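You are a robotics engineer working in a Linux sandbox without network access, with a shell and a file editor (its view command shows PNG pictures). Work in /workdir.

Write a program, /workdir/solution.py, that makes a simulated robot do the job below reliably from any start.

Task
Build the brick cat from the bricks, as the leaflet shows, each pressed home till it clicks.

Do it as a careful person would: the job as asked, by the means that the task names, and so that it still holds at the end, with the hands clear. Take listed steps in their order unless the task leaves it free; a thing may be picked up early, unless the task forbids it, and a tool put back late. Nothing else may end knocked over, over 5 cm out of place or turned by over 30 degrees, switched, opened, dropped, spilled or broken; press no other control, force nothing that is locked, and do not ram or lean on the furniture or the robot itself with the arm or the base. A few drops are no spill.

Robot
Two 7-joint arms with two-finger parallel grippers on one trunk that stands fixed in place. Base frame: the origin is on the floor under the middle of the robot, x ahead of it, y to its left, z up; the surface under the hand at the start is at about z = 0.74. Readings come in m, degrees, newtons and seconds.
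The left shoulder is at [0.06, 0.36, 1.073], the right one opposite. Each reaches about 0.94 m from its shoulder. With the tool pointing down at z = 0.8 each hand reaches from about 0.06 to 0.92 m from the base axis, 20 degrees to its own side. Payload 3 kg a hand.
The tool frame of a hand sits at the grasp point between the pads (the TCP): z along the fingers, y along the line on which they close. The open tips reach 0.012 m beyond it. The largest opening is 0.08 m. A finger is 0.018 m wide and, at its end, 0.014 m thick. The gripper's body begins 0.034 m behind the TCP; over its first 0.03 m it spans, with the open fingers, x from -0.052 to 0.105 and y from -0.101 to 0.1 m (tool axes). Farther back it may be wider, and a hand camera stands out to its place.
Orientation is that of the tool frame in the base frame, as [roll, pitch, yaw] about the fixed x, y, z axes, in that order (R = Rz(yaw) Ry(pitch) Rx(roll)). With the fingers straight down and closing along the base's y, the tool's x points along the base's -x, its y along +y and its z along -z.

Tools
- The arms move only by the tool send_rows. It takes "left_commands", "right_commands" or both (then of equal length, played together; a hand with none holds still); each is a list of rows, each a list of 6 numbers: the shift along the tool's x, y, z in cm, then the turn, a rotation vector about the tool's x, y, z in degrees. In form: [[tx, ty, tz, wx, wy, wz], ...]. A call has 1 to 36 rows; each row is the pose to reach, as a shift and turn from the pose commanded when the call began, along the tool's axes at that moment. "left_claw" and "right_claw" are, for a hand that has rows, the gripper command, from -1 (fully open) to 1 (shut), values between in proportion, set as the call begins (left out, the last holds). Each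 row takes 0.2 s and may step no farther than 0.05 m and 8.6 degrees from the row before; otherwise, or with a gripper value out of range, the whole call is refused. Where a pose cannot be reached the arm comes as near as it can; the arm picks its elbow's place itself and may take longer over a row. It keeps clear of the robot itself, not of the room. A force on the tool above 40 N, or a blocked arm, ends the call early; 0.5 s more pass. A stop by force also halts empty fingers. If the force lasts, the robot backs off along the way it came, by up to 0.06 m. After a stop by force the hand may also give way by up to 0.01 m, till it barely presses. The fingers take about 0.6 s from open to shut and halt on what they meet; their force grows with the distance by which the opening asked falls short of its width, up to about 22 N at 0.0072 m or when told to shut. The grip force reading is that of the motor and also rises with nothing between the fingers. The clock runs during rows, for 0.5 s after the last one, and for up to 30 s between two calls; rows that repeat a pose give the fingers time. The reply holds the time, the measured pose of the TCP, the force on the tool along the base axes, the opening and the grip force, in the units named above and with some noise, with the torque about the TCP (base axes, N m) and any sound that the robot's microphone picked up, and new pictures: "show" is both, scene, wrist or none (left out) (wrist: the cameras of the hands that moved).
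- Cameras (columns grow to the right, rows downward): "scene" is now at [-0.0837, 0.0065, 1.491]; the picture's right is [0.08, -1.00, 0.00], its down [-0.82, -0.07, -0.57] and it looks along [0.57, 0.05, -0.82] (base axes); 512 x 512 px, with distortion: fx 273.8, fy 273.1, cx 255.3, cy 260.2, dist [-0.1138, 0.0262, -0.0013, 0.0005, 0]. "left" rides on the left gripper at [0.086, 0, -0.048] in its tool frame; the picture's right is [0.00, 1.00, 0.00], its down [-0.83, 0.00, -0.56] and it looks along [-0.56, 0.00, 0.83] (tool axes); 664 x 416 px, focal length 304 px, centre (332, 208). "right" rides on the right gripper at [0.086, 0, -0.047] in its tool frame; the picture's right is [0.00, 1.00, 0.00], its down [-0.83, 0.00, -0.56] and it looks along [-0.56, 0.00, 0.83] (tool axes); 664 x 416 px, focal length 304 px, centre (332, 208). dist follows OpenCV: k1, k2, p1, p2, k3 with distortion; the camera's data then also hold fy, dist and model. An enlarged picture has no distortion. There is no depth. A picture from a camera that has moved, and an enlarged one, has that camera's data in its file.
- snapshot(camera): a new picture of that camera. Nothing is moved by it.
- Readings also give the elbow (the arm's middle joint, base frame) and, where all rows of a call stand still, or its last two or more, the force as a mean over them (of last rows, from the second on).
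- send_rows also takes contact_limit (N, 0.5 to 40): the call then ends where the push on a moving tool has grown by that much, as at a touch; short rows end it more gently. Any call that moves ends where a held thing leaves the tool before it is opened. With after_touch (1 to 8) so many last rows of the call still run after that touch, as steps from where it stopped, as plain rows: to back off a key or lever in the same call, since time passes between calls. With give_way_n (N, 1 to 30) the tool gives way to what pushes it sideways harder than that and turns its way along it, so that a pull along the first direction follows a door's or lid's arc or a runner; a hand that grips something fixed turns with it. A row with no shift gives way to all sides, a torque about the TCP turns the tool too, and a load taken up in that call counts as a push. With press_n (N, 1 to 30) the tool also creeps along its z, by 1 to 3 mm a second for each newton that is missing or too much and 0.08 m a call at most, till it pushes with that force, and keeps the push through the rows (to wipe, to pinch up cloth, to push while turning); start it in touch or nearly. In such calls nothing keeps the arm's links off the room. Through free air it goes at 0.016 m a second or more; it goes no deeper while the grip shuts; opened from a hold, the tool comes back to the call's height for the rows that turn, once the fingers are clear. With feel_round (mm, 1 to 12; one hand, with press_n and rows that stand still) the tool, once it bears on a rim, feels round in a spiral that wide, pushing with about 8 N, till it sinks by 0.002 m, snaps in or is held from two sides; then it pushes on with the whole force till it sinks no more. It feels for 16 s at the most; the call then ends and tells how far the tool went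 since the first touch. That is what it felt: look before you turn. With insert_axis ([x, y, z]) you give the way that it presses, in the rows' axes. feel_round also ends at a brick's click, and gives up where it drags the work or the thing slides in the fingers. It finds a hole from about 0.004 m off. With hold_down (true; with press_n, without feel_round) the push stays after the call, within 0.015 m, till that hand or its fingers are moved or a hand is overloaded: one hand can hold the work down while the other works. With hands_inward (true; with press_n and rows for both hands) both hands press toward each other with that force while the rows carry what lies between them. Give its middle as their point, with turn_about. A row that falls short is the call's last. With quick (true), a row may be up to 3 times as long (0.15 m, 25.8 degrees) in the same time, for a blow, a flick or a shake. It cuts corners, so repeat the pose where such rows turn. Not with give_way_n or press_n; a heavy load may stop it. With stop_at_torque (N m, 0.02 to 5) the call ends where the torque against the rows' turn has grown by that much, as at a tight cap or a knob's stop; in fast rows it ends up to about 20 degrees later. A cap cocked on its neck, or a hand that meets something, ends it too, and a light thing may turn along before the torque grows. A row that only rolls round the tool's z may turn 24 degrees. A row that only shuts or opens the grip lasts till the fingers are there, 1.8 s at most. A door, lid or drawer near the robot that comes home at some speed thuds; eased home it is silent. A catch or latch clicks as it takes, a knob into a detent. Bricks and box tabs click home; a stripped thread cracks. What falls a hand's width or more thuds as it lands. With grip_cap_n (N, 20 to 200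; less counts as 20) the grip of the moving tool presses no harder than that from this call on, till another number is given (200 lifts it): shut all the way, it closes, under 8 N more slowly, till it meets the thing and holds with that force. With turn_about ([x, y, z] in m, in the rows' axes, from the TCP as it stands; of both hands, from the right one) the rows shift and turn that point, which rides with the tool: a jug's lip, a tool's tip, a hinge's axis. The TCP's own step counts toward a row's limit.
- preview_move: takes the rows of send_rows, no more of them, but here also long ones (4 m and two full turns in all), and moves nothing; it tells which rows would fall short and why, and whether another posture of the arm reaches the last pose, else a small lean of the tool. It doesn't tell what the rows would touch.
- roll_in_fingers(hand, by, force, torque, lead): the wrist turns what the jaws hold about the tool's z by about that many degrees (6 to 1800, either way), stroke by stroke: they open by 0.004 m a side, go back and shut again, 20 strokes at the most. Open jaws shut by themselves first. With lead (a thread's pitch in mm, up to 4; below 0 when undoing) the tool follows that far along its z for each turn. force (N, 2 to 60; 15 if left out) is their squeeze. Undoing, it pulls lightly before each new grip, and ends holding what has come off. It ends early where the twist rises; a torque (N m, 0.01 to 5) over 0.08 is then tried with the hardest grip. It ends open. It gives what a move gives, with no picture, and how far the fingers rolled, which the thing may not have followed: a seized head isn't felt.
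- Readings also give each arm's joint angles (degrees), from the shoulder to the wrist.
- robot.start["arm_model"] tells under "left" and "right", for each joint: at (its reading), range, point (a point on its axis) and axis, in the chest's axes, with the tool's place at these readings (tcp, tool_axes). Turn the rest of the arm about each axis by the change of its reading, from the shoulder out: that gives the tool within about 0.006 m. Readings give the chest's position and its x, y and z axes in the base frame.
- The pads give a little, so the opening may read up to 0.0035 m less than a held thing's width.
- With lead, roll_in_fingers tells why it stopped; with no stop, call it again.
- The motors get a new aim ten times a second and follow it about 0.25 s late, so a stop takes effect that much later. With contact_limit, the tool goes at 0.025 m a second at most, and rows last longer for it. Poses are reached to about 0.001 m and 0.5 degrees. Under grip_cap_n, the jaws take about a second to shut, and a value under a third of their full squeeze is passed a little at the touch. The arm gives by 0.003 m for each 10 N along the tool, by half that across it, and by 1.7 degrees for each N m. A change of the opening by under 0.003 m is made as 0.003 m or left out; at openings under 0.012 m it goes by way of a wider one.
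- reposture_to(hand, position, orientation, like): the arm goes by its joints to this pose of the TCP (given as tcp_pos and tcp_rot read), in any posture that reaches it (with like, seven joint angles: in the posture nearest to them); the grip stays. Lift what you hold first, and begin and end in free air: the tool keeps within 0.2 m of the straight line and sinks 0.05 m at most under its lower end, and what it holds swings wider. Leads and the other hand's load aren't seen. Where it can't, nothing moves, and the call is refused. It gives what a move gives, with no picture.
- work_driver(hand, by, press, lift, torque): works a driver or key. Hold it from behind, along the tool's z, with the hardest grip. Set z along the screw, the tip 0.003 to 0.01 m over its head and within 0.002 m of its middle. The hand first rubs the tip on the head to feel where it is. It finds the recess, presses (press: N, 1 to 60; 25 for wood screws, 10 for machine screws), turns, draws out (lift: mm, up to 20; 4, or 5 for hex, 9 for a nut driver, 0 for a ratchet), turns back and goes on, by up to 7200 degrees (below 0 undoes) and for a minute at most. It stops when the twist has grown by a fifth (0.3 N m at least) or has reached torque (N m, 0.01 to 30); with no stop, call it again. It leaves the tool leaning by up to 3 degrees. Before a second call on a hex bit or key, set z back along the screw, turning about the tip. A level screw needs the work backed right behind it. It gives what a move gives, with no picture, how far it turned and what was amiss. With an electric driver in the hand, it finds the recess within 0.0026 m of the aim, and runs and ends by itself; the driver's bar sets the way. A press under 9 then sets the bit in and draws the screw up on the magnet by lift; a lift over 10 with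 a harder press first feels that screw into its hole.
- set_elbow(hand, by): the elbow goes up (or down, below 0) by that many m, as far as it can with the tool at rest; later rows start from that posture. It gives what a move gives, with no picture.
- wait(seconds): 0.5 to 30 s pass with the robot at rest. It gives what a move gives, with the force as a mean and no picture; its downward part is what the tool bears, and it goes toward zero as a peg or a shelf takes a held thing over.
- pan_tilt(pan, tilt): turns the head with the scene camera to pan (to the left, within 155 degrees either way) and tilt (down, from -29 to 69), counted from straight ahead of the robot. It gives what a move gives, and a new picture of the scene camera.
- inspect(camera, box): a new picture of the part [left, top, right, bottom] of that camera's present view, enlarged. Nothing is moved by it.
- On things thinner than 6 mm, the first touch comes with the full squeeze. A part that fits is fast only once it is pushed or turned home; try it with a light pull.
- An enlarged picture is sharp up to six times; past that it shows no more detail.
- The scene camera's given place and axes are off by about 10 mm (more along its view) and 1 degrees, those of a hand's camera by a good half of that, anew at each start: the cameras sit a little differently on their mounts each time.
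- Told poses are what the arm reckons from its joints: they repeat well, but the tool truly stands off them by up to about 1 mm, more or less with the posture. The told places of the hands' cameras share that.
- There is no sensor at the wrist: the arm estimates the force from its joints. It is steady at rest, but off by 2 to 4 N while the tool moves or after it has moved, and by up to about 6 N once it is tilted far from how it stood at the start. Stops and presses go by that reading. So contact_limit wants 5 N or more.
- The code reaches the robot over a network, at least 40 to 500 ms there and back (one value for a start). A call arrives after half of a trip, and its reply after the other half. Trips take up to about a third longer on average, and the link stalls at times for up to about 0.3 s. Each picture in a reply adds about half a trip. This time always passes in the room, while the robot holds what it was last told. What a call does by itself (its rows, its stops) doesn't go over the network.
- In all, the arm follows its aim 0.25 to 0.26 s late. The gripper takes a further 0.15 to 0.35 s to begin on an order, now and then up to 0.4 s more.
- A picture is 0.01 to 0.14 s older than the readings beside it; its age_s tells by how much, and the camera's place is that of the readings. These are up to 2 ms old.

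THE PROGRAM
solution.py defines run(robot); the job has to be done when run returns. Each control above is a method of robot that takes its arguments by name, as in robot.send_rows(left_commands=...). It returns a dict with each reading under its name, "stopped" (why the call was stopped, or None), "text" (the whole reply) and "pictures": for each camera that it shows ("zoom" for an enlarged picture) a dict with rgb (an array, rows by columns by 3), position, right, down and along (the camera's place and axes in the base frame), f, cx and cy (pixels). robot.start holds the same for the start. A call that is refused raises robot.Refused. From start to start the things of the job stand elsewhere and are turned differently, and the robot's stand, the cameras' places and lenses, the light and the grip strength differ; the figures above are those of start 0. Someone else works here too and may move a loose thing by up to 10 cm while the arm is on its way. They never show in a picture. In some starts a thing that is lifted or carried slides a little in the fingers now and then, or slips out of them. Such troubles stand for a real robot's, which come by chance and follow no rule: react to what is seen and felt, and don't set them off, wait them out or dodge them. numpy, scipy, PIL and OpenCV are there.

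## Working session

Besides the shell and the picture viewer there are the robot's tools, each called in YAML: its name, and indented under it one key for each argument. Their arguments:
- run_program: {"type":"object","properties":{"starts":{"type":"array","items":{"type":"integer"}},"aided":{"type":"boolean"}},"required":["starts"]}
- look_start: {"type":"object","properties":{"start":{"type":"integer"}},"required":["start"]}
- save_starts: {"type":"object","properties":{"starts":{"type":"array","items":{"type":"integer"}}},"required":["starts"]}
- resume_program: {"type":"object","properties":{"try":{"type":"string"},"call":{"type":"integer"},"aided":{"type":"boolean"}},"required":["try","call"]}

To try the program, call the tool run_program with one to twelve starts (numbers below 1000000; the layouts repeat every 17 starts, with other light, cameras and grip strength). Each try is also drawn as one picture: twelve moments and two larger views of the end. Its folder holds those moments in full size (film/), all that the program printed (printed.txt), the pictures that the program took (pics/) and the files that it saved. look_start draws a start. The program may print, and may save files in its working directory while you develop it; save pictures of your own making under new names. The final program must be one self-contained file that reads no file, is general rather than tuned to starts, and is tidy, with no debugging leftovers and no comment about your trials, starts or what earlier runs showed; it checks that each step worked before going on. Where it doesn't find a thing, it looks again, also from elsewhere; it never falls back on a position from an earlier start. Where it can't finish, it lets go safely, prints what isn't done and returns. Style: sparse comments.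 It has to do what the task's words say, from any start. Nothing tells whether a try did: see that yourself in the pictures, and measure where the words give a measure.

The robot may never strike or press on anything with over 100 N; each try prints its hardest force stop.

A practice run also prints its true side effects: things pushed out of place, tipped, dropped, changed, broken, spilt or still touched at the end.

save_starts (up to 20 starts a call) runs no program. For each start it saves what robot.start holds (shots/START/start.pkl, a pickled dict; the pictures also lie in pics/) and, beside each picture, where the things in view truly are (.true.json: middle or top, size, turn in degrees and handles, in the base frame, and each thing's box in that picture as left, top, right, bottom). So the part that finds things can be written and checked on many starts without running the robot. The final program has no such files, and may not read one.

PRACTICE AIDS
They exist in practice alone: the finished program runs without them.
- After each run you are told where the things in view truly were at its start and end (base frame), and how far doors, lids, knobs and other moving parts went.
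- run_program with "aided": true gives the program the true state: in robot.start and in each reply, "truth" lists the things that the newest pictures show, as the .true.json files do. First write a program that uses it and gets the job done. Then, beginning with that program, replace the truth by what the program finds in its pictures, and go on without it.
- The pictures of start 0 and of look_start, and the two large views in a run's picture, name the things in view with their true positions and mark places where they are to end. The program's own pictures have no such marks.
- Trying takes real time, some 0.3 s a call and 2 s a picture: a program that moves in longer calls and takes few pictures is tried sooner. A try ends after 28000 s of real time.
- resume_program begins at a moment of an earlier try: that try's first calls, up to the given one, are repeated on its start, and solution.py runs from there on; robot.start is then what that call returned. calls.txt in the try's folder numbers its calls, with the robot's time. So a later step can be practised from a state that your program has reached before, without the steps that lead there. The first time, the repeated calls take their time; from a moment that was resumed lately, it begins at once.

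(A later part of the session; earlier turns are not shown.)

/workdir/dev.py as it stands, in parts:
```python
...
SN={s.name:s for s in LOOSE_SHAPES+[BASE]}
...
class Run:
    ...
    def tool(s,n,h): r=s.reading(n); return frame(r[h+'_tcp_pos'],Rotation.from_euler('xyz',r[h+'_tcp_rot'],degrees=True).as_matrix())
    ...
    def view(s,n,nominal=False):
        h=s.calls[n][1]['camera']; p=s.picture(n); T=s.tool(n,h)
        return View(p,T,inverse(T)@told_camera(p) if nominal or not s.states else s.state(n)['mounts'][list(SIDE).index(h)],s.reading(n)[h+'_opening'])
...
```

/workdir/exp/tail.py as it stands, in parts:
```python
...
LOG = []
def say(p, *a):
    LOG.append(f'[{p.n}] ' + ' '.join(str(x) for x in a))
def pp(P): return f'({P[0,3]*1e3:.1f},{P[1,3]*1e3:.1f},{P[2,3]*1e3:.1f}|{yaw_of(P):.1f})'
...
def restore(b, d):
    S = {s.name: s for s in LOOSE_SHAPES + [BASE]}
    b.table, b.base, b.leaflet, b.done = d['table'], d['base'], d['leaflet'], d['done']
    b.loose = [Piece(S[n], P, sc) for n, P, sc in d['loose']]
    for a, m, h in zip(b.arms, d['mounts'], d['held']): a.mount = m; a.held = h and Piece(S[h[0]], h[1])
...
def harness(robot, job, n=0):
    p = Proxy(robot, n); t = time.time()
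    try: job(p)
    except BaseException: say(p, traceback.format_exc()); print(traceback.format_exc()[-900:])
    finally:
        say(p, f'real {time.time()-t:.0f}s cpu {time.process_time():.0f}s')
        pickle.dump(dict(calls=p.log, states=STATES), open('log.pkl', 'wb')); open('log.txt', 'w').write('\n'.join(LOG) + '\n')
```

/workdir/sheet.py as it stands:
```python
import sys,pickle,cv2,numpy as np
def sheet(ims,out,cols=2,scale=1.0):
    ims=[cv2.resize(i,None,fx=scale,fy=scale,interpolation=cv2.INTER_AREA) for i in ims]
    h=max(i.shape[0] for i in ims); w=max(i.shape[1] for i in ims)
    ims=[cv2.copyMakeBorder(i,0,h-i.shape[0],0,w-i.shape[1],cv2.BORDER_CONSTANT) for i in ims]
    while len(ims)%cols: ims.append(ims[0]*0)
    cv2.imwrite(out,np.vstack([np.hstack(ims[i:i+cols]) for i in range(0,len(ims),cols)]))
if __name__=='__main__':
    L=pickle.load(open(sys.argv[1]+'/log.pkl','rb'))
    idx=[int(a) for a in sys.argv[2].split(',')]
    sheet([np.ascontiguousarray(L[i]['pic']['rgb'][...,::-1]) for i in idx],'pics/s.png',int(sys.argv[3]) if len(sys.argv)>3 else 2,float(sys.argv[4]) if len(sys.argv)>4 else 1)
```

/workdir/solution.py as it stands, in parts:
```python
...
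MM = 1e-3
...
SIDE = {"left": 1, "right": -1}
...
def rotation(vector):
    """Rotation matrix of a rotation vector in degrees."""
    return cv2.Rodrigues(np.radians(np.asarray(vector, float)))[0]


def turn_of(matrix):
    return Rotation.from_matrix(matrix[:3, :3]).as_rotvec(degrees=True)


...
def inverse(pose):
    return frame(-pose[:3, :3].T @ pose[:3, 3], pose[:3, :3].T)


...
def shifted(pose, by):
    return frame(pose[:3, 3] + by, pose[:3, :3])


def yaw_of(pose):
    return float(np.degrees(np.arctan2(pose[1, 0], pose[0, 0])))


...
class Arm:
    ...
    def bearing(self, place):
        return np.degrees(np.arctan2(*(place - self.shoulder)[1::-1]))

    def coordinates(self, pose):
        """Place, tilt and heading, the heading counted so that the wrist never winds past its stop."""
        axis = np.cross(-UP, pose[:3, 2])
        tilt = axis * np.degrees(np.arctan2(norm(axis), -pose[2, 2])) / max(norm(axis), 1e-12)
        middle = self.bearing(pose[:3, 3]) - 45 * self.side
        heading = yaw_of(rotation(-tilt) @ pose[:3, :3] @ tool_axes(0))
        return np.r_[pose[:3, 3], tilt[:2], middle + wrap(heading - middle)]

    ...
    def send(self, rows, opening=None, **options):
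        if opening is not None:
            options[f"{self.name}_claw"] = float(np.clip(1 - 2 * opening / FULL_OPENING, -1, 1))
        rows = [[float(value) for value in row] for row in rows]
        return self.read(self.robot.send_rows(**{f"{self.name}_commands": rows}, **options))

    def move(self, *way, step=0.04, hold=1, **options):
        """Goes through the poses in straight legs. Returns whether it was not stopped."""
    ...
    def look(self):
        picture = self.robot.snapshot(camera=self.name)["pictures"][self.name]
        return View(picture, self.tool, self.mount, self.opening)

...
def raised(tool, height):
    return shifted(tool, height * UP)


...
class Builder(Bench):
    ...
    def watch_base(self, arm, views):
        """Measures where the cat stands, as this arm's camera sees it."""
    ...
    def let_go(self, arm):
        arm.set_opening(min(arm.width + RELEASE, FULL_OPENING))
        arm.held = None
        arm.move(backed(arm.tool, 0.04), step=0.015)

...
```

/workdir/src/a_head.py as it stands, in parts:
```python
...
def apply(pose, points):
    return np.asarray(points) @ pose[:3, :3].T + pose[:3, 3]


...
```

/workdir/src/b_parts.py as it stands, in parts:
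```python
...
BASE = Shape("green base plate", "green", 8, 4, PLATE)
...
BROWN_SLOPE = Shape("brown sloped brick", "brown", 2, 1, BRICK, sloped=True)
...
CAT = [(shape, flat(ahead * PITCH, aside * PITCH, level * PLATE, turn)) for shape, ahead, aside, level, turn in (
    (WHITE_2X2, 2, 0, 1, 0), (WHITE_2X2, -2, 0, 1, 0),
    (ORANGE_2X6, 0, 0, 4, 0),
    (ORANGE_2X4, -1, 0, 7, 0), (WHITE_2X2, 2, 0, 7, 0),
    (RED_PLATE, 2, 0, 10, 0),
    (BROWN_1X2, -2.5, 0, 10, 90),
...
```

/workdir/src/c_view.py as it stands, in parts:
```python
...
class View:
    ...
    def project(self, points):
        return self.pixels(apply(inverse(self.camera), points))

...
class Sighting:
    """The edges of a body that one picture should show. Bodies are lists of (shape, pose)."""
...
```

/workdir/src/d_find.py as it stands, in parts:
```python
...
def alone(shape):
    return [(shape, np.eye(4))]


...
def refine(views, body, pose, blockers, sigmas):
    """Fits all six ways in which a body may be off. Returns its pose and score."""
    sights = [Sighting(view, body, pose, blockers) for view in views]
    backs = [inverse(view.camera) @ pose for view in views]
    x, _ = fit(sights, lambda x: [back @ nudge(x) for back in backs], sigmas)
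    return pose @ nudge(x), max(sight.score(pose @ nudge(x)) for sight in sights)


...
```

View /workdir/pics/a.png

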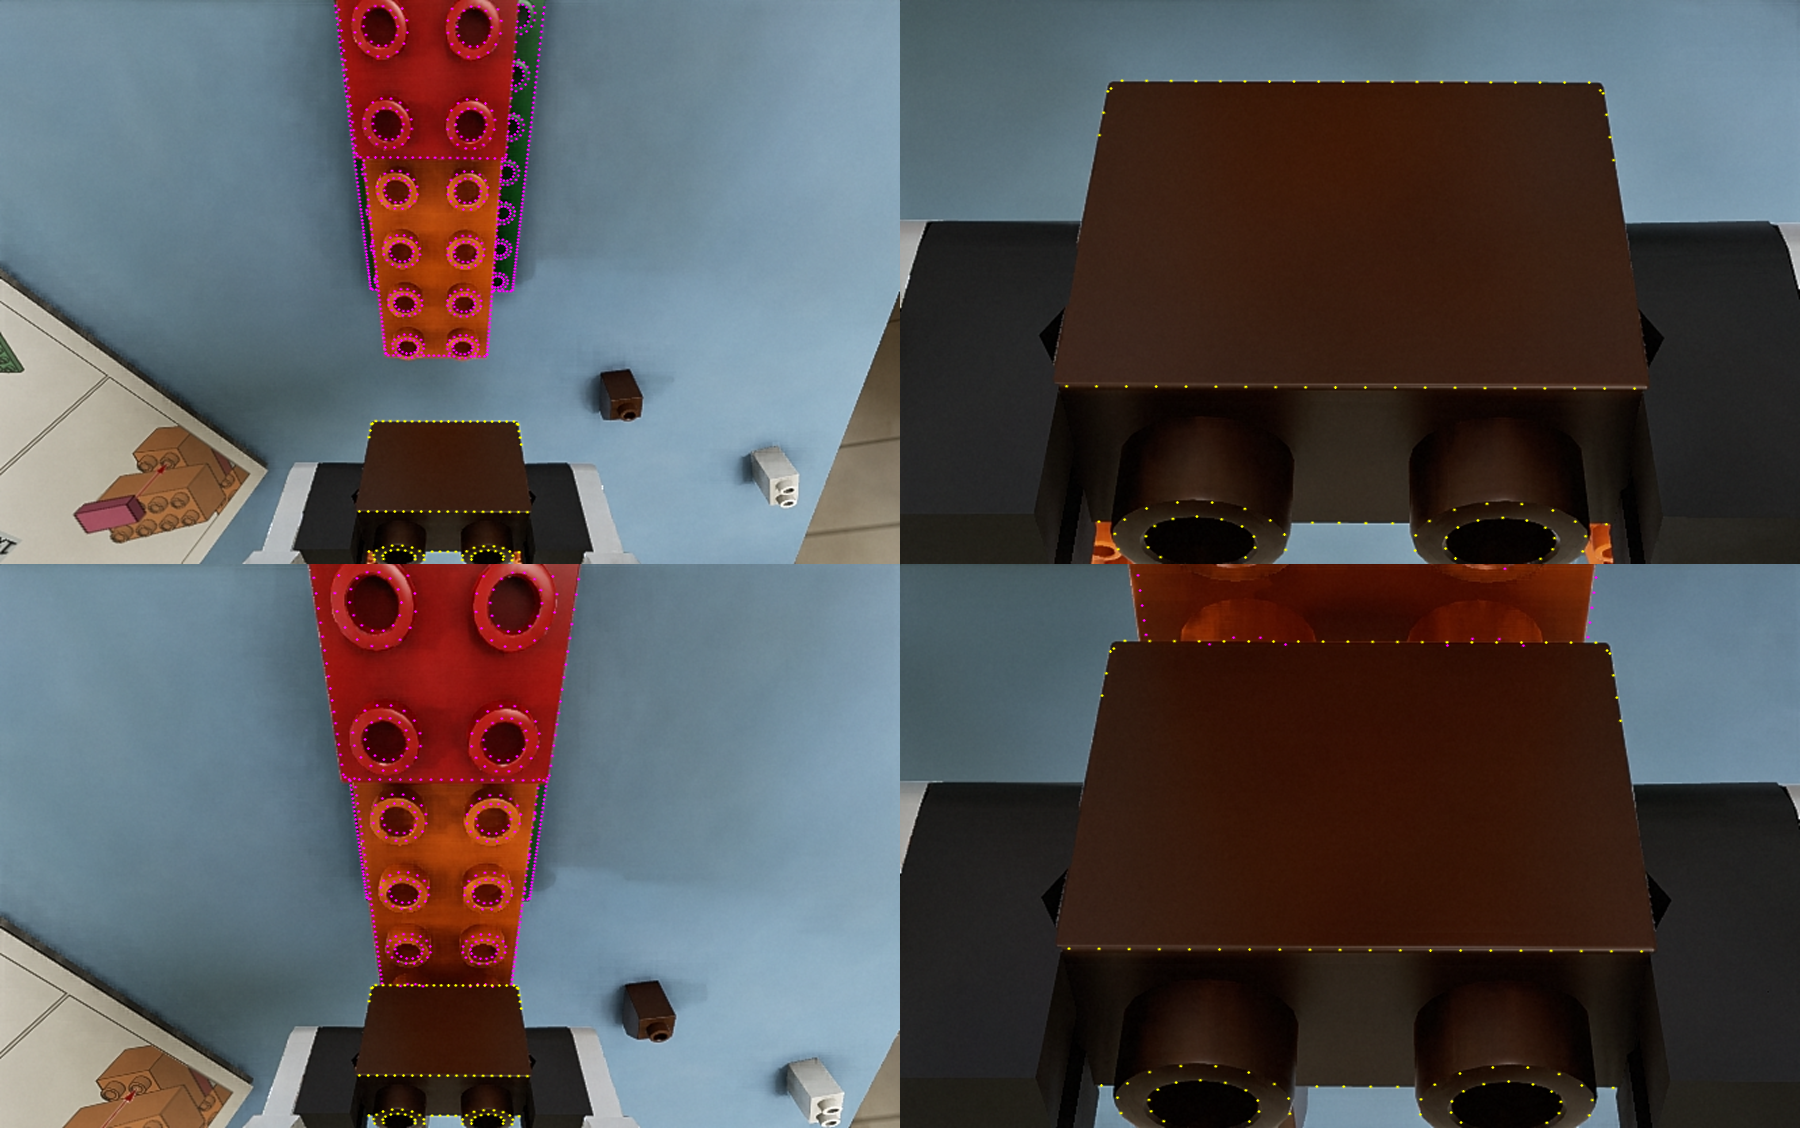

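```bash
cd /workdir; cat > exp/probe.py <<'E'
def run(robot):
    d = pickle.load(open('/workdir/runs/013_start5/log.pkl', 'rb'))
    t = robot.start['time_s']
    n = min((k for k in d['states'] if 'home' in d['states'][k]), key=lambda k: abs(d['calls'][k][2]['time_s'] - t))
    def job(p):
        b = Builder(p); st = d['states'][n]; restore(b, st); arm = b.arms[list(SIDE).index(st['arm'])]; home = st['home']; arm.width = arm.opening
        say(p, n, arm.held.shape.name, 'heading', arm.coordinates(home)[5])
        for dx, dy in [(0,0),(1,0),(2,0),(-1,0),(-2,0),(0,1),(0,2),(0,-1),(0,-2),(1,1),(-1,1),(-1,-1),(1,-1),(0,0)]:
            goal = shifted(home, np.array([dx, dy, 7.5]) * MM)
            arm.move(raised(arm.tool, 5 * MM), hold=0); arm.move(goal)
            a = (arm.tool - home)[:3, 3] / MM
            r = arm.send(np.zeros((2, 6)), press_n=5)
            say(p, (dx, dy), a, '->', (arm.tool - home)[:3, 3] / MM, arm.force, f"t {r['time_s']:.1f}", 'CLICK' * ('click' in r['text']))
            if 'click' in r['text']: break
            if (dx, dy) in ((-2, 0), (0, -2), (1, -1)):
                arm.move(raised(arm.tool, 5 * MM)); say(p, 'base', pp(b.watch_base(arm, [arm.look()])))
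        print('\n'.join(LOG))
    harness(robot, job, n)
E
cat src/*.py exp/tail.py exp/probe.py > solution.py; sed -n 215,224p runs/013_start5/calls.txt | cut -c1-100
```

```text
215 371.7 s send_rows
216 373.6 s send_rows
217 374.8 s send_rows
218 376.1 s send_rows
219 377.3 s send_rows
220 378.6 s send_rows
221 379.8 s send_rows
222 379.9 s snapshot
223 380.1 s inspect
224 382.3 s send_rows
```

resume_program:
  try: "013_start5"
  call: 221

```text
start 5: the program ran to its end; ended at 426 s after 50 calls; force stops 0; side effects: brick cat is still touched; picture: runs/014_start5/film.png
truly, at the start (base frame, m): green base plate middle [0.701, -0.032, 0.745], turned -108.0 degrees; white two-by-two brick middle [0.735, -0.147, 0.752], turned 106.0 degrees; white two-by-two brick middle [0.601, 0.071, 0.752], turned 63.0 degrees; orange two-by-six brick middle [0.788, -0.158, 0.752], turned 90.0 degrees; orange two-by-four brick middle [0.591, -0.242, 0.752], turned 111.0 degrees; white two-by-two brick middle [0.731, 0.162, 0.752], turned 80.0 degrees; red two-by-two building plate middle [0.796, 0.282, 0.745], turned 72.0 degrees; brown one-by-two brick middle [0.589, -0.084, 0.752], turned 84.0 degrees; orange two-by-three brick middle [0.85, 0.249, 0.752], turned 85.0 degrees; white one-by-two brick middle [0.563, 0.221, 0.752], turned 97.0 degrees; orange two-by-four brick middle [0.727, 0.289, 0.752], turned -92.0 degrees; pink one-by-two building tile middle [0.578, -0.173, 0.743], turned -85.0 degrees; brown one-by-two sloped brick middle [0.652, 0.125, 0.752], turned 84.0 degrees; brown one-by-two sloped brick middle [0.791, 0.187, 0.752], turned 75.0 degrees
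truly, at the end (base frame, m): green base plate middle [0.704, -0.032, 0.745], turned -107.0 degrees; white two-by-two brick middle [0.694, -0.063, 0.758], turned 73.0 degrees; white two-by-two brick middle [0.713, -0.002, 0.758], turned 73.0 degrees; orange two-by-six brick middle [0.704, -0.032, 0.777], turned 73.0 degrees; orange two-by-four brick middle [0.708, -0.017, 0.797], turned 73.0 degrees; white two-by-two brick middle [0.695, -0.063, 0.797], turned 73.0 degrees; red two-by-two building plate middle [0.695, -0.063, 0.809], turned -17.0 degrees; brown one-by-two brick middle [0.715, 0.006, 0.819], turned 163.0 degrees; orange two-by-three brick middle [0.85, 0.249, 0.752], turned 85.0 degrees; white one-by-two brick middle [0.563, 0.221, 0.752], turned 97.0 degrees; orange two-by-four brick middle [0.727, 0.289, 0.752], turned -92.0 degrees; pink one-by-two building tile middle [0.578, -0.173, 0.743], turned -85.0 degrees; brown one-by-two sloped brick middle [0.652, 0.125, 0.752], turned 84.0 degrees; brown one-by-two sloped brick middle [0.791, 0.187, 0.752], turned 75.0 degrees; leaflet middle [1.012, -0.05, 0.873], turned -78.0 degrees
[223] 221 brown 1x2 brick heading 73.03406649634825
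[226] (0, 0) [-0.05  0.01  6.91] -> [0.05 0.21 4.01] [0.  0.  1.6] t 383.2 
[229] (1, 0) [0.85 0.01 7.81] -> [1.45 0.11 4.01] [ 1.  -0.7  1. ] t 386.1 
[232] (2, 0) [1.95 0.31 8.01] -> [2.25 0.31 4.51] [ 0.8 -0.7  0.7] t 389.0 
[235] (-1, 0) [-0.05 -0.09  8.01] -> [-0.05  0.11  4.21] [ 0.9 -0.3  2.5] t 392.0 
[238] (-2, 0) [-1.05  0.01  8.01] -> [-1.05 -0.09  4.11] [ 0.8 -0.4  1.9] t 394.9 
[240] base (704.4,-32.3,741.6|-106.8)
[243] (0, 1) [-0.45  1.11  8.01] -> [-0.35  1.01  4.21] [ 0.3 -0.3  1.7] t 399.3 
[246] (0, 2) [0.25 2.01 7.81] -> [0.45 2.01 4.11] [ 0.7 -1.1  0.7] t 402.2 
[249] (0, -1) [ 0.05 -0.69  8.21] -> [-0.05 -0.89  4.31] [ 0.2 -0.6  0.2] t 405.3 
[252] (0, -2) [ 0.15 -1.89  8.21] -> [ 0.25 -1.59  4.21] [0.2 0.3 1.5] t 408.2 
[254] base (704.7,-32.1,741.6|-106.7)
[257] (1, 1) [1.15 1.71 7.21] -> [1.45 1.21 4.01] [-0.8 -0.1  1.7] t 412.5 
[260] (-1, 1) [-0.85  0.91  7.41] -> [-0.75  1.01  4.01] [1.3 0.6 0.8] t 415.4 
[263] (-1, -1) [-0.65 -1.29  8.11] -> [-1.25 -1.29  4.11] [ 1.2 -0.5 -0.2] t 418.4 
[266] (1, -1) [ 1.75 -1.09  7.81] -> [ 1.65 -1.19  4.31] [1.9 0.  1.1] t 421.3 
[268] base (705.0,-32.1,741.6|-106.8)
[271] (0, 0) [-0.35  1.01  7.01] -> [-0.05  0.81  3.31] [ 1.7 -0.2  0.9] t 425.6
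```

```bash
cd /workdir; sed -i 's/np.zeros((2, 6)), press_n=5/np.zeros((8, 6)), press_n=6/' exp/probe.py; cat src/*.py exp/tail.py exp/probe.py > solution.py
```

```text
(no output)
```

resume_program:
  try: "013_start5"
  call: 221

```text
start 5: the program ran to its end; ended at 389 s after 8 calls; force stops 0; side effects: brick cat is still touched; picture: runs/015_start5/film.png
truly, at the start (base frame, m): green base plate middle [0.701, -0.032, 0.745], turned -108.0 degrees; white two-by-two brick middle [0.735, -0.147, 0.752], turned 106.0 degrees; white two-by-two brick middle [0.601, 0.071, 0.752], turned 63.0 degrees; orange two-by-six brick middle [0.788, -0.158, 0.752], turned 90.0 degrees; orange two-by-four brick middle [0.591, -0.242, 0.752], turned 111.0 degrees; white two-by-two brick middle [0.731, 0.162, 0.752], turned 80.0 degrees; red two-by-two building plate middle [0.796, 0.282, 0.745], turned 72.0 degrees; brown one-by-two brick middle [0.589, -0.084, 0.752], turned 84.0 degrees; orange two-by-three brick middle [0.85, 0.249, 0.752], turned 85.0 degrees; white one-by-two brick middle [0.563, 0.221, 0.752], turned 97.0 degrees; orange two-by-four brick middle [0.727, 0.289, 0.752], turned -92.0 degrees; pink one-by-two building tile middle [0.578, -0.173, 0.743], turned -85.0 degrees; brown one-by-two sloped brick middle [0.652, 0.125, 0.752], turned 84.0 degrees; brown one-by-two sloped brick middle [0.791, 0.187, 0.752], turned 75.0 degrees
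truly, at the end (base frame, m): green base plate middle [0.705, -0.033, 0.745], turned -107.0 degrees; white two-by-two brick middle [0.696, -0.064, 0.758], turned 73.0 degrees; white two-by-two brick middle [0.714, -0.003, 0.758], turned 73.0 degrees; orange two-by-six brick middle [0.705, -0.033, 0.777], turned 73.0 degrees; orange two-by-four brick middle [0.71, -0.018, 0.797], turned 73.0 degrees; white two-by-two brick middle [0.696, -0.064, 0.796], turned 74.0 degrees; red two-by-two building plate middle [0.696, -0.064, 0.809], turned -17.0 degrees; brown one-by-two brick middle [0.717, 0.005, 0.816], turned 163.0 degrees; orange two-by-three brick middle [0.85, 0.249, 0.752], turned 85.0 degrees; white one-by-two brick middle [0.563, 0.221, 0.752], turned 97.0 degrees; orange two-by-four brick middle [0.727, 0.289, 0.752], turned -92.0 degrees; pink one-by-two building tile middle [0.578, -0.173, 0.743], turned -85.0 degrees; brown one-by-two sloped brick middle [0.652, 0.125, 0.752], turned 84.0 degrees; brown one-by-two sloped brick middle [0.791, 0.187, 0.752], turned 75.0 degrees; leaflet middle [1.012, -0.05, 0.873], turned -78.0 degrees
[223] 221 brown 1x2 brick heading 73.03406649634825
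[226] (0, 0) [-0.25  0.31  7.41] -> [0.35 0.61 2.31] [-1.6 -0.8  5.6] t 384.4 
[229] send_rows ['heard: click']
[229] (1, 0) [ 1.25 -0.59  7.11] -> [ 1.65 -0.29 -0.09] [ 1.4 -0.6  5.2] t 388.6 CLICK
```

```bash
cd /workdir; cat > exp/probe.py <<'E'
def run(robot):
    d = pickle.load(open('/workdir/runs/013_start5/log.pkl', 'rb'))
    t = robot.start['time_s']
    n = min((k for k in d['states'] if 'home' in d['states'][k]), key=lambda k: abs(d['calls'][k][2]['time_s'] - t))
    def job(p):
        b = Builder(p); st = d['states'][n]; restore(b, st); arm = b.arms[list(SIDE).index(st['arm'])]; home = st['home']; arm.width = arm.opening
        say(p, n, arm.held.shape.name, 'heading', arm.coordinates(home)[5])
        b0 = b.watch_base(arm, [arm.look()])
        for dx, dy in [(0,0),(1,0),(2,0),(3,0),(-1,0),(-2,0),(-3,0),(0,1),(0,2),(0,3),(0,-1),(0,-2),(0,-3),(1,1),(-1,1),(-1,-1),(1,-1),(0,0)]:
            goal = shifted(home, np.array([dx, dy, 7.5]) * MM)
            arm.move(goal)
            a = (arm.tool - home)[:3, 3] / MM
            r = arm.send(np.zeros((8, 6)), press_n=6)
            c, f = (arm.tool - home)[:3, 3] / MM, arm.force
            if 'click' in r['text']: say(p, 'CLICK'); break
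            arm.move(raised(arm.tool, 8 * MM))
            b1 = b.watch_base(arm, [arm.look()]); mv = (b1 - b0)[:2, 3] / MM
            say(p, (dx, dy), a[:2], '->', c, f, 'cat moved', mv, f'{yaw_of(b1)-yaw_of(b0):.1f}')
            home = shifted(home, np.r_[mv, 0] * MM); b0 = b1
        print('\n'.join(LOG))
    harness(robot, job, n)
E
cat src/*.py exp/tail.py exp/probe.py > solution.py
```

```text
(no output)
```

resume_program:
  try: "013_start5"
  call: 139

```text
start 5: the program ran to its end; ended at 338 s after 75 calls; force stops 0; side effects: brick cat is still touched; picture: runs/016_start5/film.png
truly, at the start (base frame, m): green base plate middle [0.701, -0.032, 0.745], turned -108.0 degrees; white two-by-two brick middle [0.735, -0.147, 0.752], turned 106.0 degrees; white two-by-two brick middle [0.601, 0.071, 0.752], turned 63.0 degrees; orange two-by-six brick middle [0.788, -0.158, 0.752], turned 90.0 degrees; orange two-by-four brick middle [0.591, -0.242, 0.752], turned 111.0 degrees; white two-by-two brick middle [0.731, 0.162, 0.752], turned 80.0 degrees; red two-by-two building plate middle [0.796, 0.282, 0.745], turned 72.0 degrees; brown one-by-two brick middle [0.589, -0.084, 0.752], turned 84.0 degrees; orange two-by-three brick middle [0.85, 0.249, 0.752], turned 85.0 degrees; white one-by-two brick middle [0.563, 0.221, 0.752], turned 97.0 degrees; orange two-by-four brick middle [0.727, 0.289, 0.752], turned -92.0 degrees; pink one-by-two building tile middle [0.578, -0.173, 0.743], turned -85.0 degrees; brown one-by-two sloped brick middle [0.652, 0.125, 0.752], turned 84.0 degrees; brown one-by-two sloped brick middle [0.791, 0.187, 0.752], turned 75.0 degrees
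truly, at the end (base frame, m): green base plate middle [0.698, -0.035, 0.749], turned -108.0 degrees; white two-by-two brick middle [0.689, -0.065, 0.762], turned 72.0 degrees; white two-by-two brick middle [0.708, -0.004, 0.762], turned 72.0 degrees; orange two-by-six brick middle [0.698, -0.035, 0.781], turned 72.0 degrees; orange two-by-four brick middle [0.703, -0.019, 0.803], turned 72.0 degrees; white two-by-two brick middle [0.731, 0.162, 0.752], turned 80.0 degrees; red two-by-two building plate middle [0.796, 0.282, 0.745], turned 72.0 degrees; brown one-by-two brick middle [0.589, -0.084, 0.752], turned 84.0 degrees; orange two-by-three brick middle [0.85, 0.249, 0.752], turned 85.0 degrees; white one-by-two brick middle [0.563, 0.221, 0.752], turned 97.0 degrees; orange two-by-four brick middle [0.727, 0.289, 0.752], turned -92.0 degrees; pink one-by-two building tile middle [0.578, -0.173, 0.743], turned -85.0 degrees; brown one-by-two sloped brick middle [0.652, 0.125, 0.752], turned 84.0 degrees; brown one-by-two sloped brick middle [0.791, 0.187, 0.752], turned 75.0 degrees; leaflet middle [1.012, -0.05, 0.873], turned -78.0 degrees
[141] 139 orange 2x4 brick heading 72.49791306156055
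[146] (0, 0) [-0.43 -0.32] -> [0.77 0.38 3.08] [-1.4 -1.6  6.1] cat moved [-1.6   0.62] 0.2
[150] (1, 0) [ 1.37 -0.24] -> [2.27 0.16 2.98] [ 0.6 -2.4  6.7] cat moved [ 2.   -0.23] -0.2
[154] (2, 0) [ 1.67 -0.61] -> [2.47 0.39 2.88] [-0.7 -1.7  7.2] cat moved [ 3.56 -1.31] -0.3
[158] (3, 0) [ 2.62 -0.  ] -> [3.22 0.7  2.78] [ 0.9 -1.4  6.5] cat moved [1.34 0.99] 0.5
[162] (-1, 0) [-0.93 -0.3 ] -> [-0.33  0.    2.98] [ 0.8 -2.   5.9] cat moved [-0.49 -0.48] -0.4
[166] (-2, 0) [-0.64 -0.42] -> [-1.04  0.08  3.08] [-0.8 -1.7  5.3] cat moved [-1.98 -0.05] 0.9
[170] (-3, 0) [-2.76 -0.26] -> [-2.56  0.14  2.88] [0.2 0.6 4.8] cat moved [-2.14 -1.04] -1.8
[174] (0, 1) [-0.01  0.58] -> [0.39 0.98 2.98] [0.4 0.1 4.1] cat moved [0.78 0.79] 1.0
[178] (0, 2) [0.21 1.99] -> [0.81 2.19 2.68] [ 0.1 -1.4  6.2] cat moved [-1.05  2.72] 0.3
[182] (0, 3) [0.76 2.57] -> [1.06 2.77 2.98] [ 1.2 -1.4  6. ] cat moved [-0.91  2.74] -0.1
[186] (0, -1) [-0.04 -1.46] -> [ 0.76 -0.96  2.88] [ 0.6 -0.9  4. ] cat moved [-1.31 -1.2 ] -0.5
[190] (0, -2) [ 0.57 -2.36] -> [ 1.47 -1.86  2.68] [ 1.2 -1.5  5.7] cat moved [-1.12 -2.08] 1.0
[194] (0, -3) [ 1.19 -3.78] -> [ 1.29 -3.38  2.98] [-0.3 -1.1  5.2] cat moved [-0.68 -3.32] -0.2
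[198] (1, 1) [1.67 1.04] -> [1.97 0.94 2.98] [ 1.6 -0.7  4.8] cat moved [1.85 0.74] -0.3
[202] (-1, 1) [-0.78  1.6 ] -> [0.02 1.5  2.88] [ 0.  -0.2  5.5] cat moved [0.53 0.95] -0.6
[206] (-1, -1) [-0.82 -1.45] -> [-0.32 -1.05  2.98] [ 1.4 -1.6  5.1] cat moved [-2.28 -1.39] 1.0
[210] (1, -1) [ 0.97 -0.96] -> [ 2.27 -0.36  2.88] [-0.6 -0.8  7. ] cat moved [-0.13 -0.57] -0.0
[214] (0, 0) [-0.1  -0.49] -> [ 1.3  -0.09  2.78] [1.5 0.  4.3] cat moved [ 1.62 -0.49] -0.9
```

```bash
cd /workdir
cat > exp/probe.py <<'E'
def run(robot):
    d = pickle.load(open('/workdir/runs/013_start5/log.pkl', 'rb'))
    t = robot.start['time_s']
    n = min((k for k in d['states'] if 'home' in d['states'][k]), key=lambda k: abs(d['calls'][k][2]['time_s'] - t))
    def job(p):
        b = Builder(p); st = d['states'][n]; restore(b, st); arm = b.arms[list(SIDE).index(st['arm'])]; home = st['home']; arm.width = arm.opening
        say(p, n, arm.held.shape.name, 'heading', arm.coordinates(home)[5])
        def tell(tag, r): say(p, tag, (arm.tool - home)[:3, 3] / MM, turn_of(inverse(home) @ arm.tool), arm.force, f"t {r['time_s']:.1f}")
        inward = home[:3, :3].T @ rotation((0, 0, arm.bearing(home[:3, 3]))) @ (-0.2, 0, -1)
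        arm.move(shifted(home, np.array([1.5, -1.5, 7]) * MM)); tell('hover', robot.start)
        for kw in (dict(press_n=9, insert_axis=list(inward)), dict(press_n=3, insert_axis=list(inward)), dict(press_n=9, feel_round=3), dict(press_n=9), dict(press_n=3)):
            try: tell(kw, arm.send(np.zeros((8, 6)), **kw))
            except robot.Refused as e: say(p, 'refused', e)
        b.let_go(arm); b.done += 1; say(p, pp(b.base), pp(b.watch_base(arm, [arm.look()])))
        print('\n'.join(LOG))
    harness(robot, job, n)
E
cat src/*.py exp/tail.py exp/probe.py > solution.py
```

```text
(no output)
```

resume_program:
  try: "013_start5"
  call: 351

```text
start 5: the program ran to its end; ended at 617 s after 11 calls; force stops 1, the hardest at 40 N; side effects: none; picture: runs/017_start5/film.png
truly, at the start (base frame, m): green base plate middle [0.701, -0.032, 0.745], turned -108.0 degrees; white two-by-two brick middle [0.735, -0.147, 0.752], turned 106.0 degrees; white two-by-two brick middle [0.601, 0.071, 0.752], turned 63.0 degrees; orange two-by-six brick middle [0.788, -0.158, 0.752], turned 90.0 degrees; orange two-by-four brick middle [0.591, -0.242, 0.752], turned 111.0 degrees; white two-by-two brick middle [0.731, 0.162, 0.752], turned 80.0 degrees; red two-by-two building plate middle [0.796, 0.282, 0.745], turned 72.0 degrees; brown one-by-two brick middle [0.589, -0.084, 0.752], turned 84.0 degrees; orange two-by-three brick middle [0.85, 0.249, 0.752], turned 85.0 degrees; white one-by-two brick middle [0.563, 0.221, 0.752], turned 97.0 degrees; orange two-by-four brick middle [0.727, 0.289, 0.752], turned -92.0 degrees; pink one-by-two building tile middle [0.578, -0.173, 0.743], turned -85.0 degrees; brown one-by-two sloped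 brick middle [0.652, 0.125, 0.752], turned 84.0 degrees; brown one-by-two sloped brick middle [0.791, 0.187, 0.752], turned 75.0 degrees
truly, at the end (base frame, m): green base plate middle [0.703, -0.03, 0.745], turned -108.0 degrees; white two-by-two brick middle [0.693, -0.06, 0.758], turned 72.0 degrees; white two-by-two brick middle [0.713, 0.001, 0.758], turned 72.0 degrees; orange two-by-six brick middle [0.703, -0.03, 0.777], turned 72.0 degrees; orange two-by-four brick middle [0.709, -0.014, 0.797], turned 72.0 degrees; white two-by-two brick middle [0.694, -0.06, 0.797], turned 72.0 degrees; red two-by-two building plate middle [0.695, -0.06, 0.81], turned -18.0 degrees; brown one-by-two brick middle [0.716, 0.008, 0.816], turned 163.0 degrees; orange two-by-three brick middle [0.693, -0.068, 0.823], turned 72.0 degrees; white one-by-two brick middle [0.716, 0.008, 0.835], turned 162.0 degrees; orange two-by-four brick middle [0.697, -0.061, 0.842], turned -18.0 degrees; pink one-by-two building tile middle [0.689, -0.084, 0.834], turned -18.0 degrees; brown one-by-two sloped brick middle [0.721, -0.07, 0.864], turned -108.0 degrees; brown one-by-two sloped brick middle [0.791, 0.187, 0.752], turned 75.0 degrees; leaflet middle [1.012, -0.05, 0.873], turned -78.0 degrees
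[353] 351 brown sloped brick heading 72.19711633862653
[354] hover [ 1.25 -1.55  7.37] [ 0.25  0.05 -0.1 ] [-0.1 -0.1 -1. ] t 586.0
[355] {'press_n': 9, 'insert_axis': [np.float64(-0.04049437001046249), np.float64(0.19220358209373825), np.float64(1.0007087433553237)]} [ 0.95 -1.25  3.07] [ 0.45  0.35 -0.1 ] [ 2.2 -0.9  8.7] t 589.7
[356] {'press_n': 3, 'insert_axis': [np.float64(-0.04049437001046249), np.float64(0.19220358209373825), np.float64(1.0007087433553237)]} [ 0.55 -1.45  2.97] [ 0.15  0.05 -0.1 ] [ 0.7 -0.1  3. ] t 592.0
[357] send_rows ['the left tool went since the first touch: [0.0032, 0.0014, -0.0004]', 'heard: pop']
[357] {'press_n': 9, 'feel_round': 3} [ 3.95 -0.15  2.67] [ 0.55  0.15 -0.6 ] [-1.9 -0.3  8.3] t 609.2
[358] {'press_n': 9} [ 3.55 -0.05  2.57] [ 0.46  0.25 -0.  ] [-1.6 -0.2  9.3] t 611.5
[359] {'press_n': 3} [ 3.45 -0.05  2.57] [ 0.36  0.25 -0.  ] [-0.5 -0.1  3.1] t 613.8
[362] (704.6,-32.2,740.9|-107.4) (703.3,-30.2,741.7|-107.9)
```

```bash
cd /workdir; cat >> dev.py <<'E'
def overlay(v,base,done,held,size=(900,564)):
    im=cv2.resize(np.clip(v.rgb[...,::-1]*(110/max(v.rgb.mean(),60)),0,255).astype(np.uint8),size,interpolation=cv2.INTER_CUBIC); k=size[0]/v.size[0]
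    hp=[(SN[held[0]],v.tool@held[1])] if held else []
    for body,pose,bl,col in [(alone(BASE)+CAT[:done],base,hp,(255,0,255))]+[(alone(s),p,[],(0,255,255)) for s,p in hp]:
        for u,w in v.project(apply(pose,Sighting(v,body,pose,bl).points)): cv2.circle(im,(int(((u+.5)*k-.5)*16),int(((w+.5)*k-.5)*16)),14,col,-1,cv2.LINE_AA,4)
    return im
E
cat > t6.py <<'E'
from dev import *
R=Run('013_start5'); st=R.states[351]
ims=[]
for a in (343,352):
    vs=[R.view(a),R.view(a+1)]
    base,_=refine(vs,alone(BASE)+CAT[:11],st['base'],[(BROWN_SLOPE,vs[0].tool@st['held'][0][1])],(3,3,1,.3,.3,2)); print(pp(base))
    ims.append(np.hstack([overlay(v,base,11,st['held'][0]) for v in vs]))
cv2.imwrite('pics/a.png',np.vstack(ims))
E
python t6.py
```

```text
(704.6,-32.2,741.8|-107.4)
(704.5,-32.3,741.4|-107.3)
```

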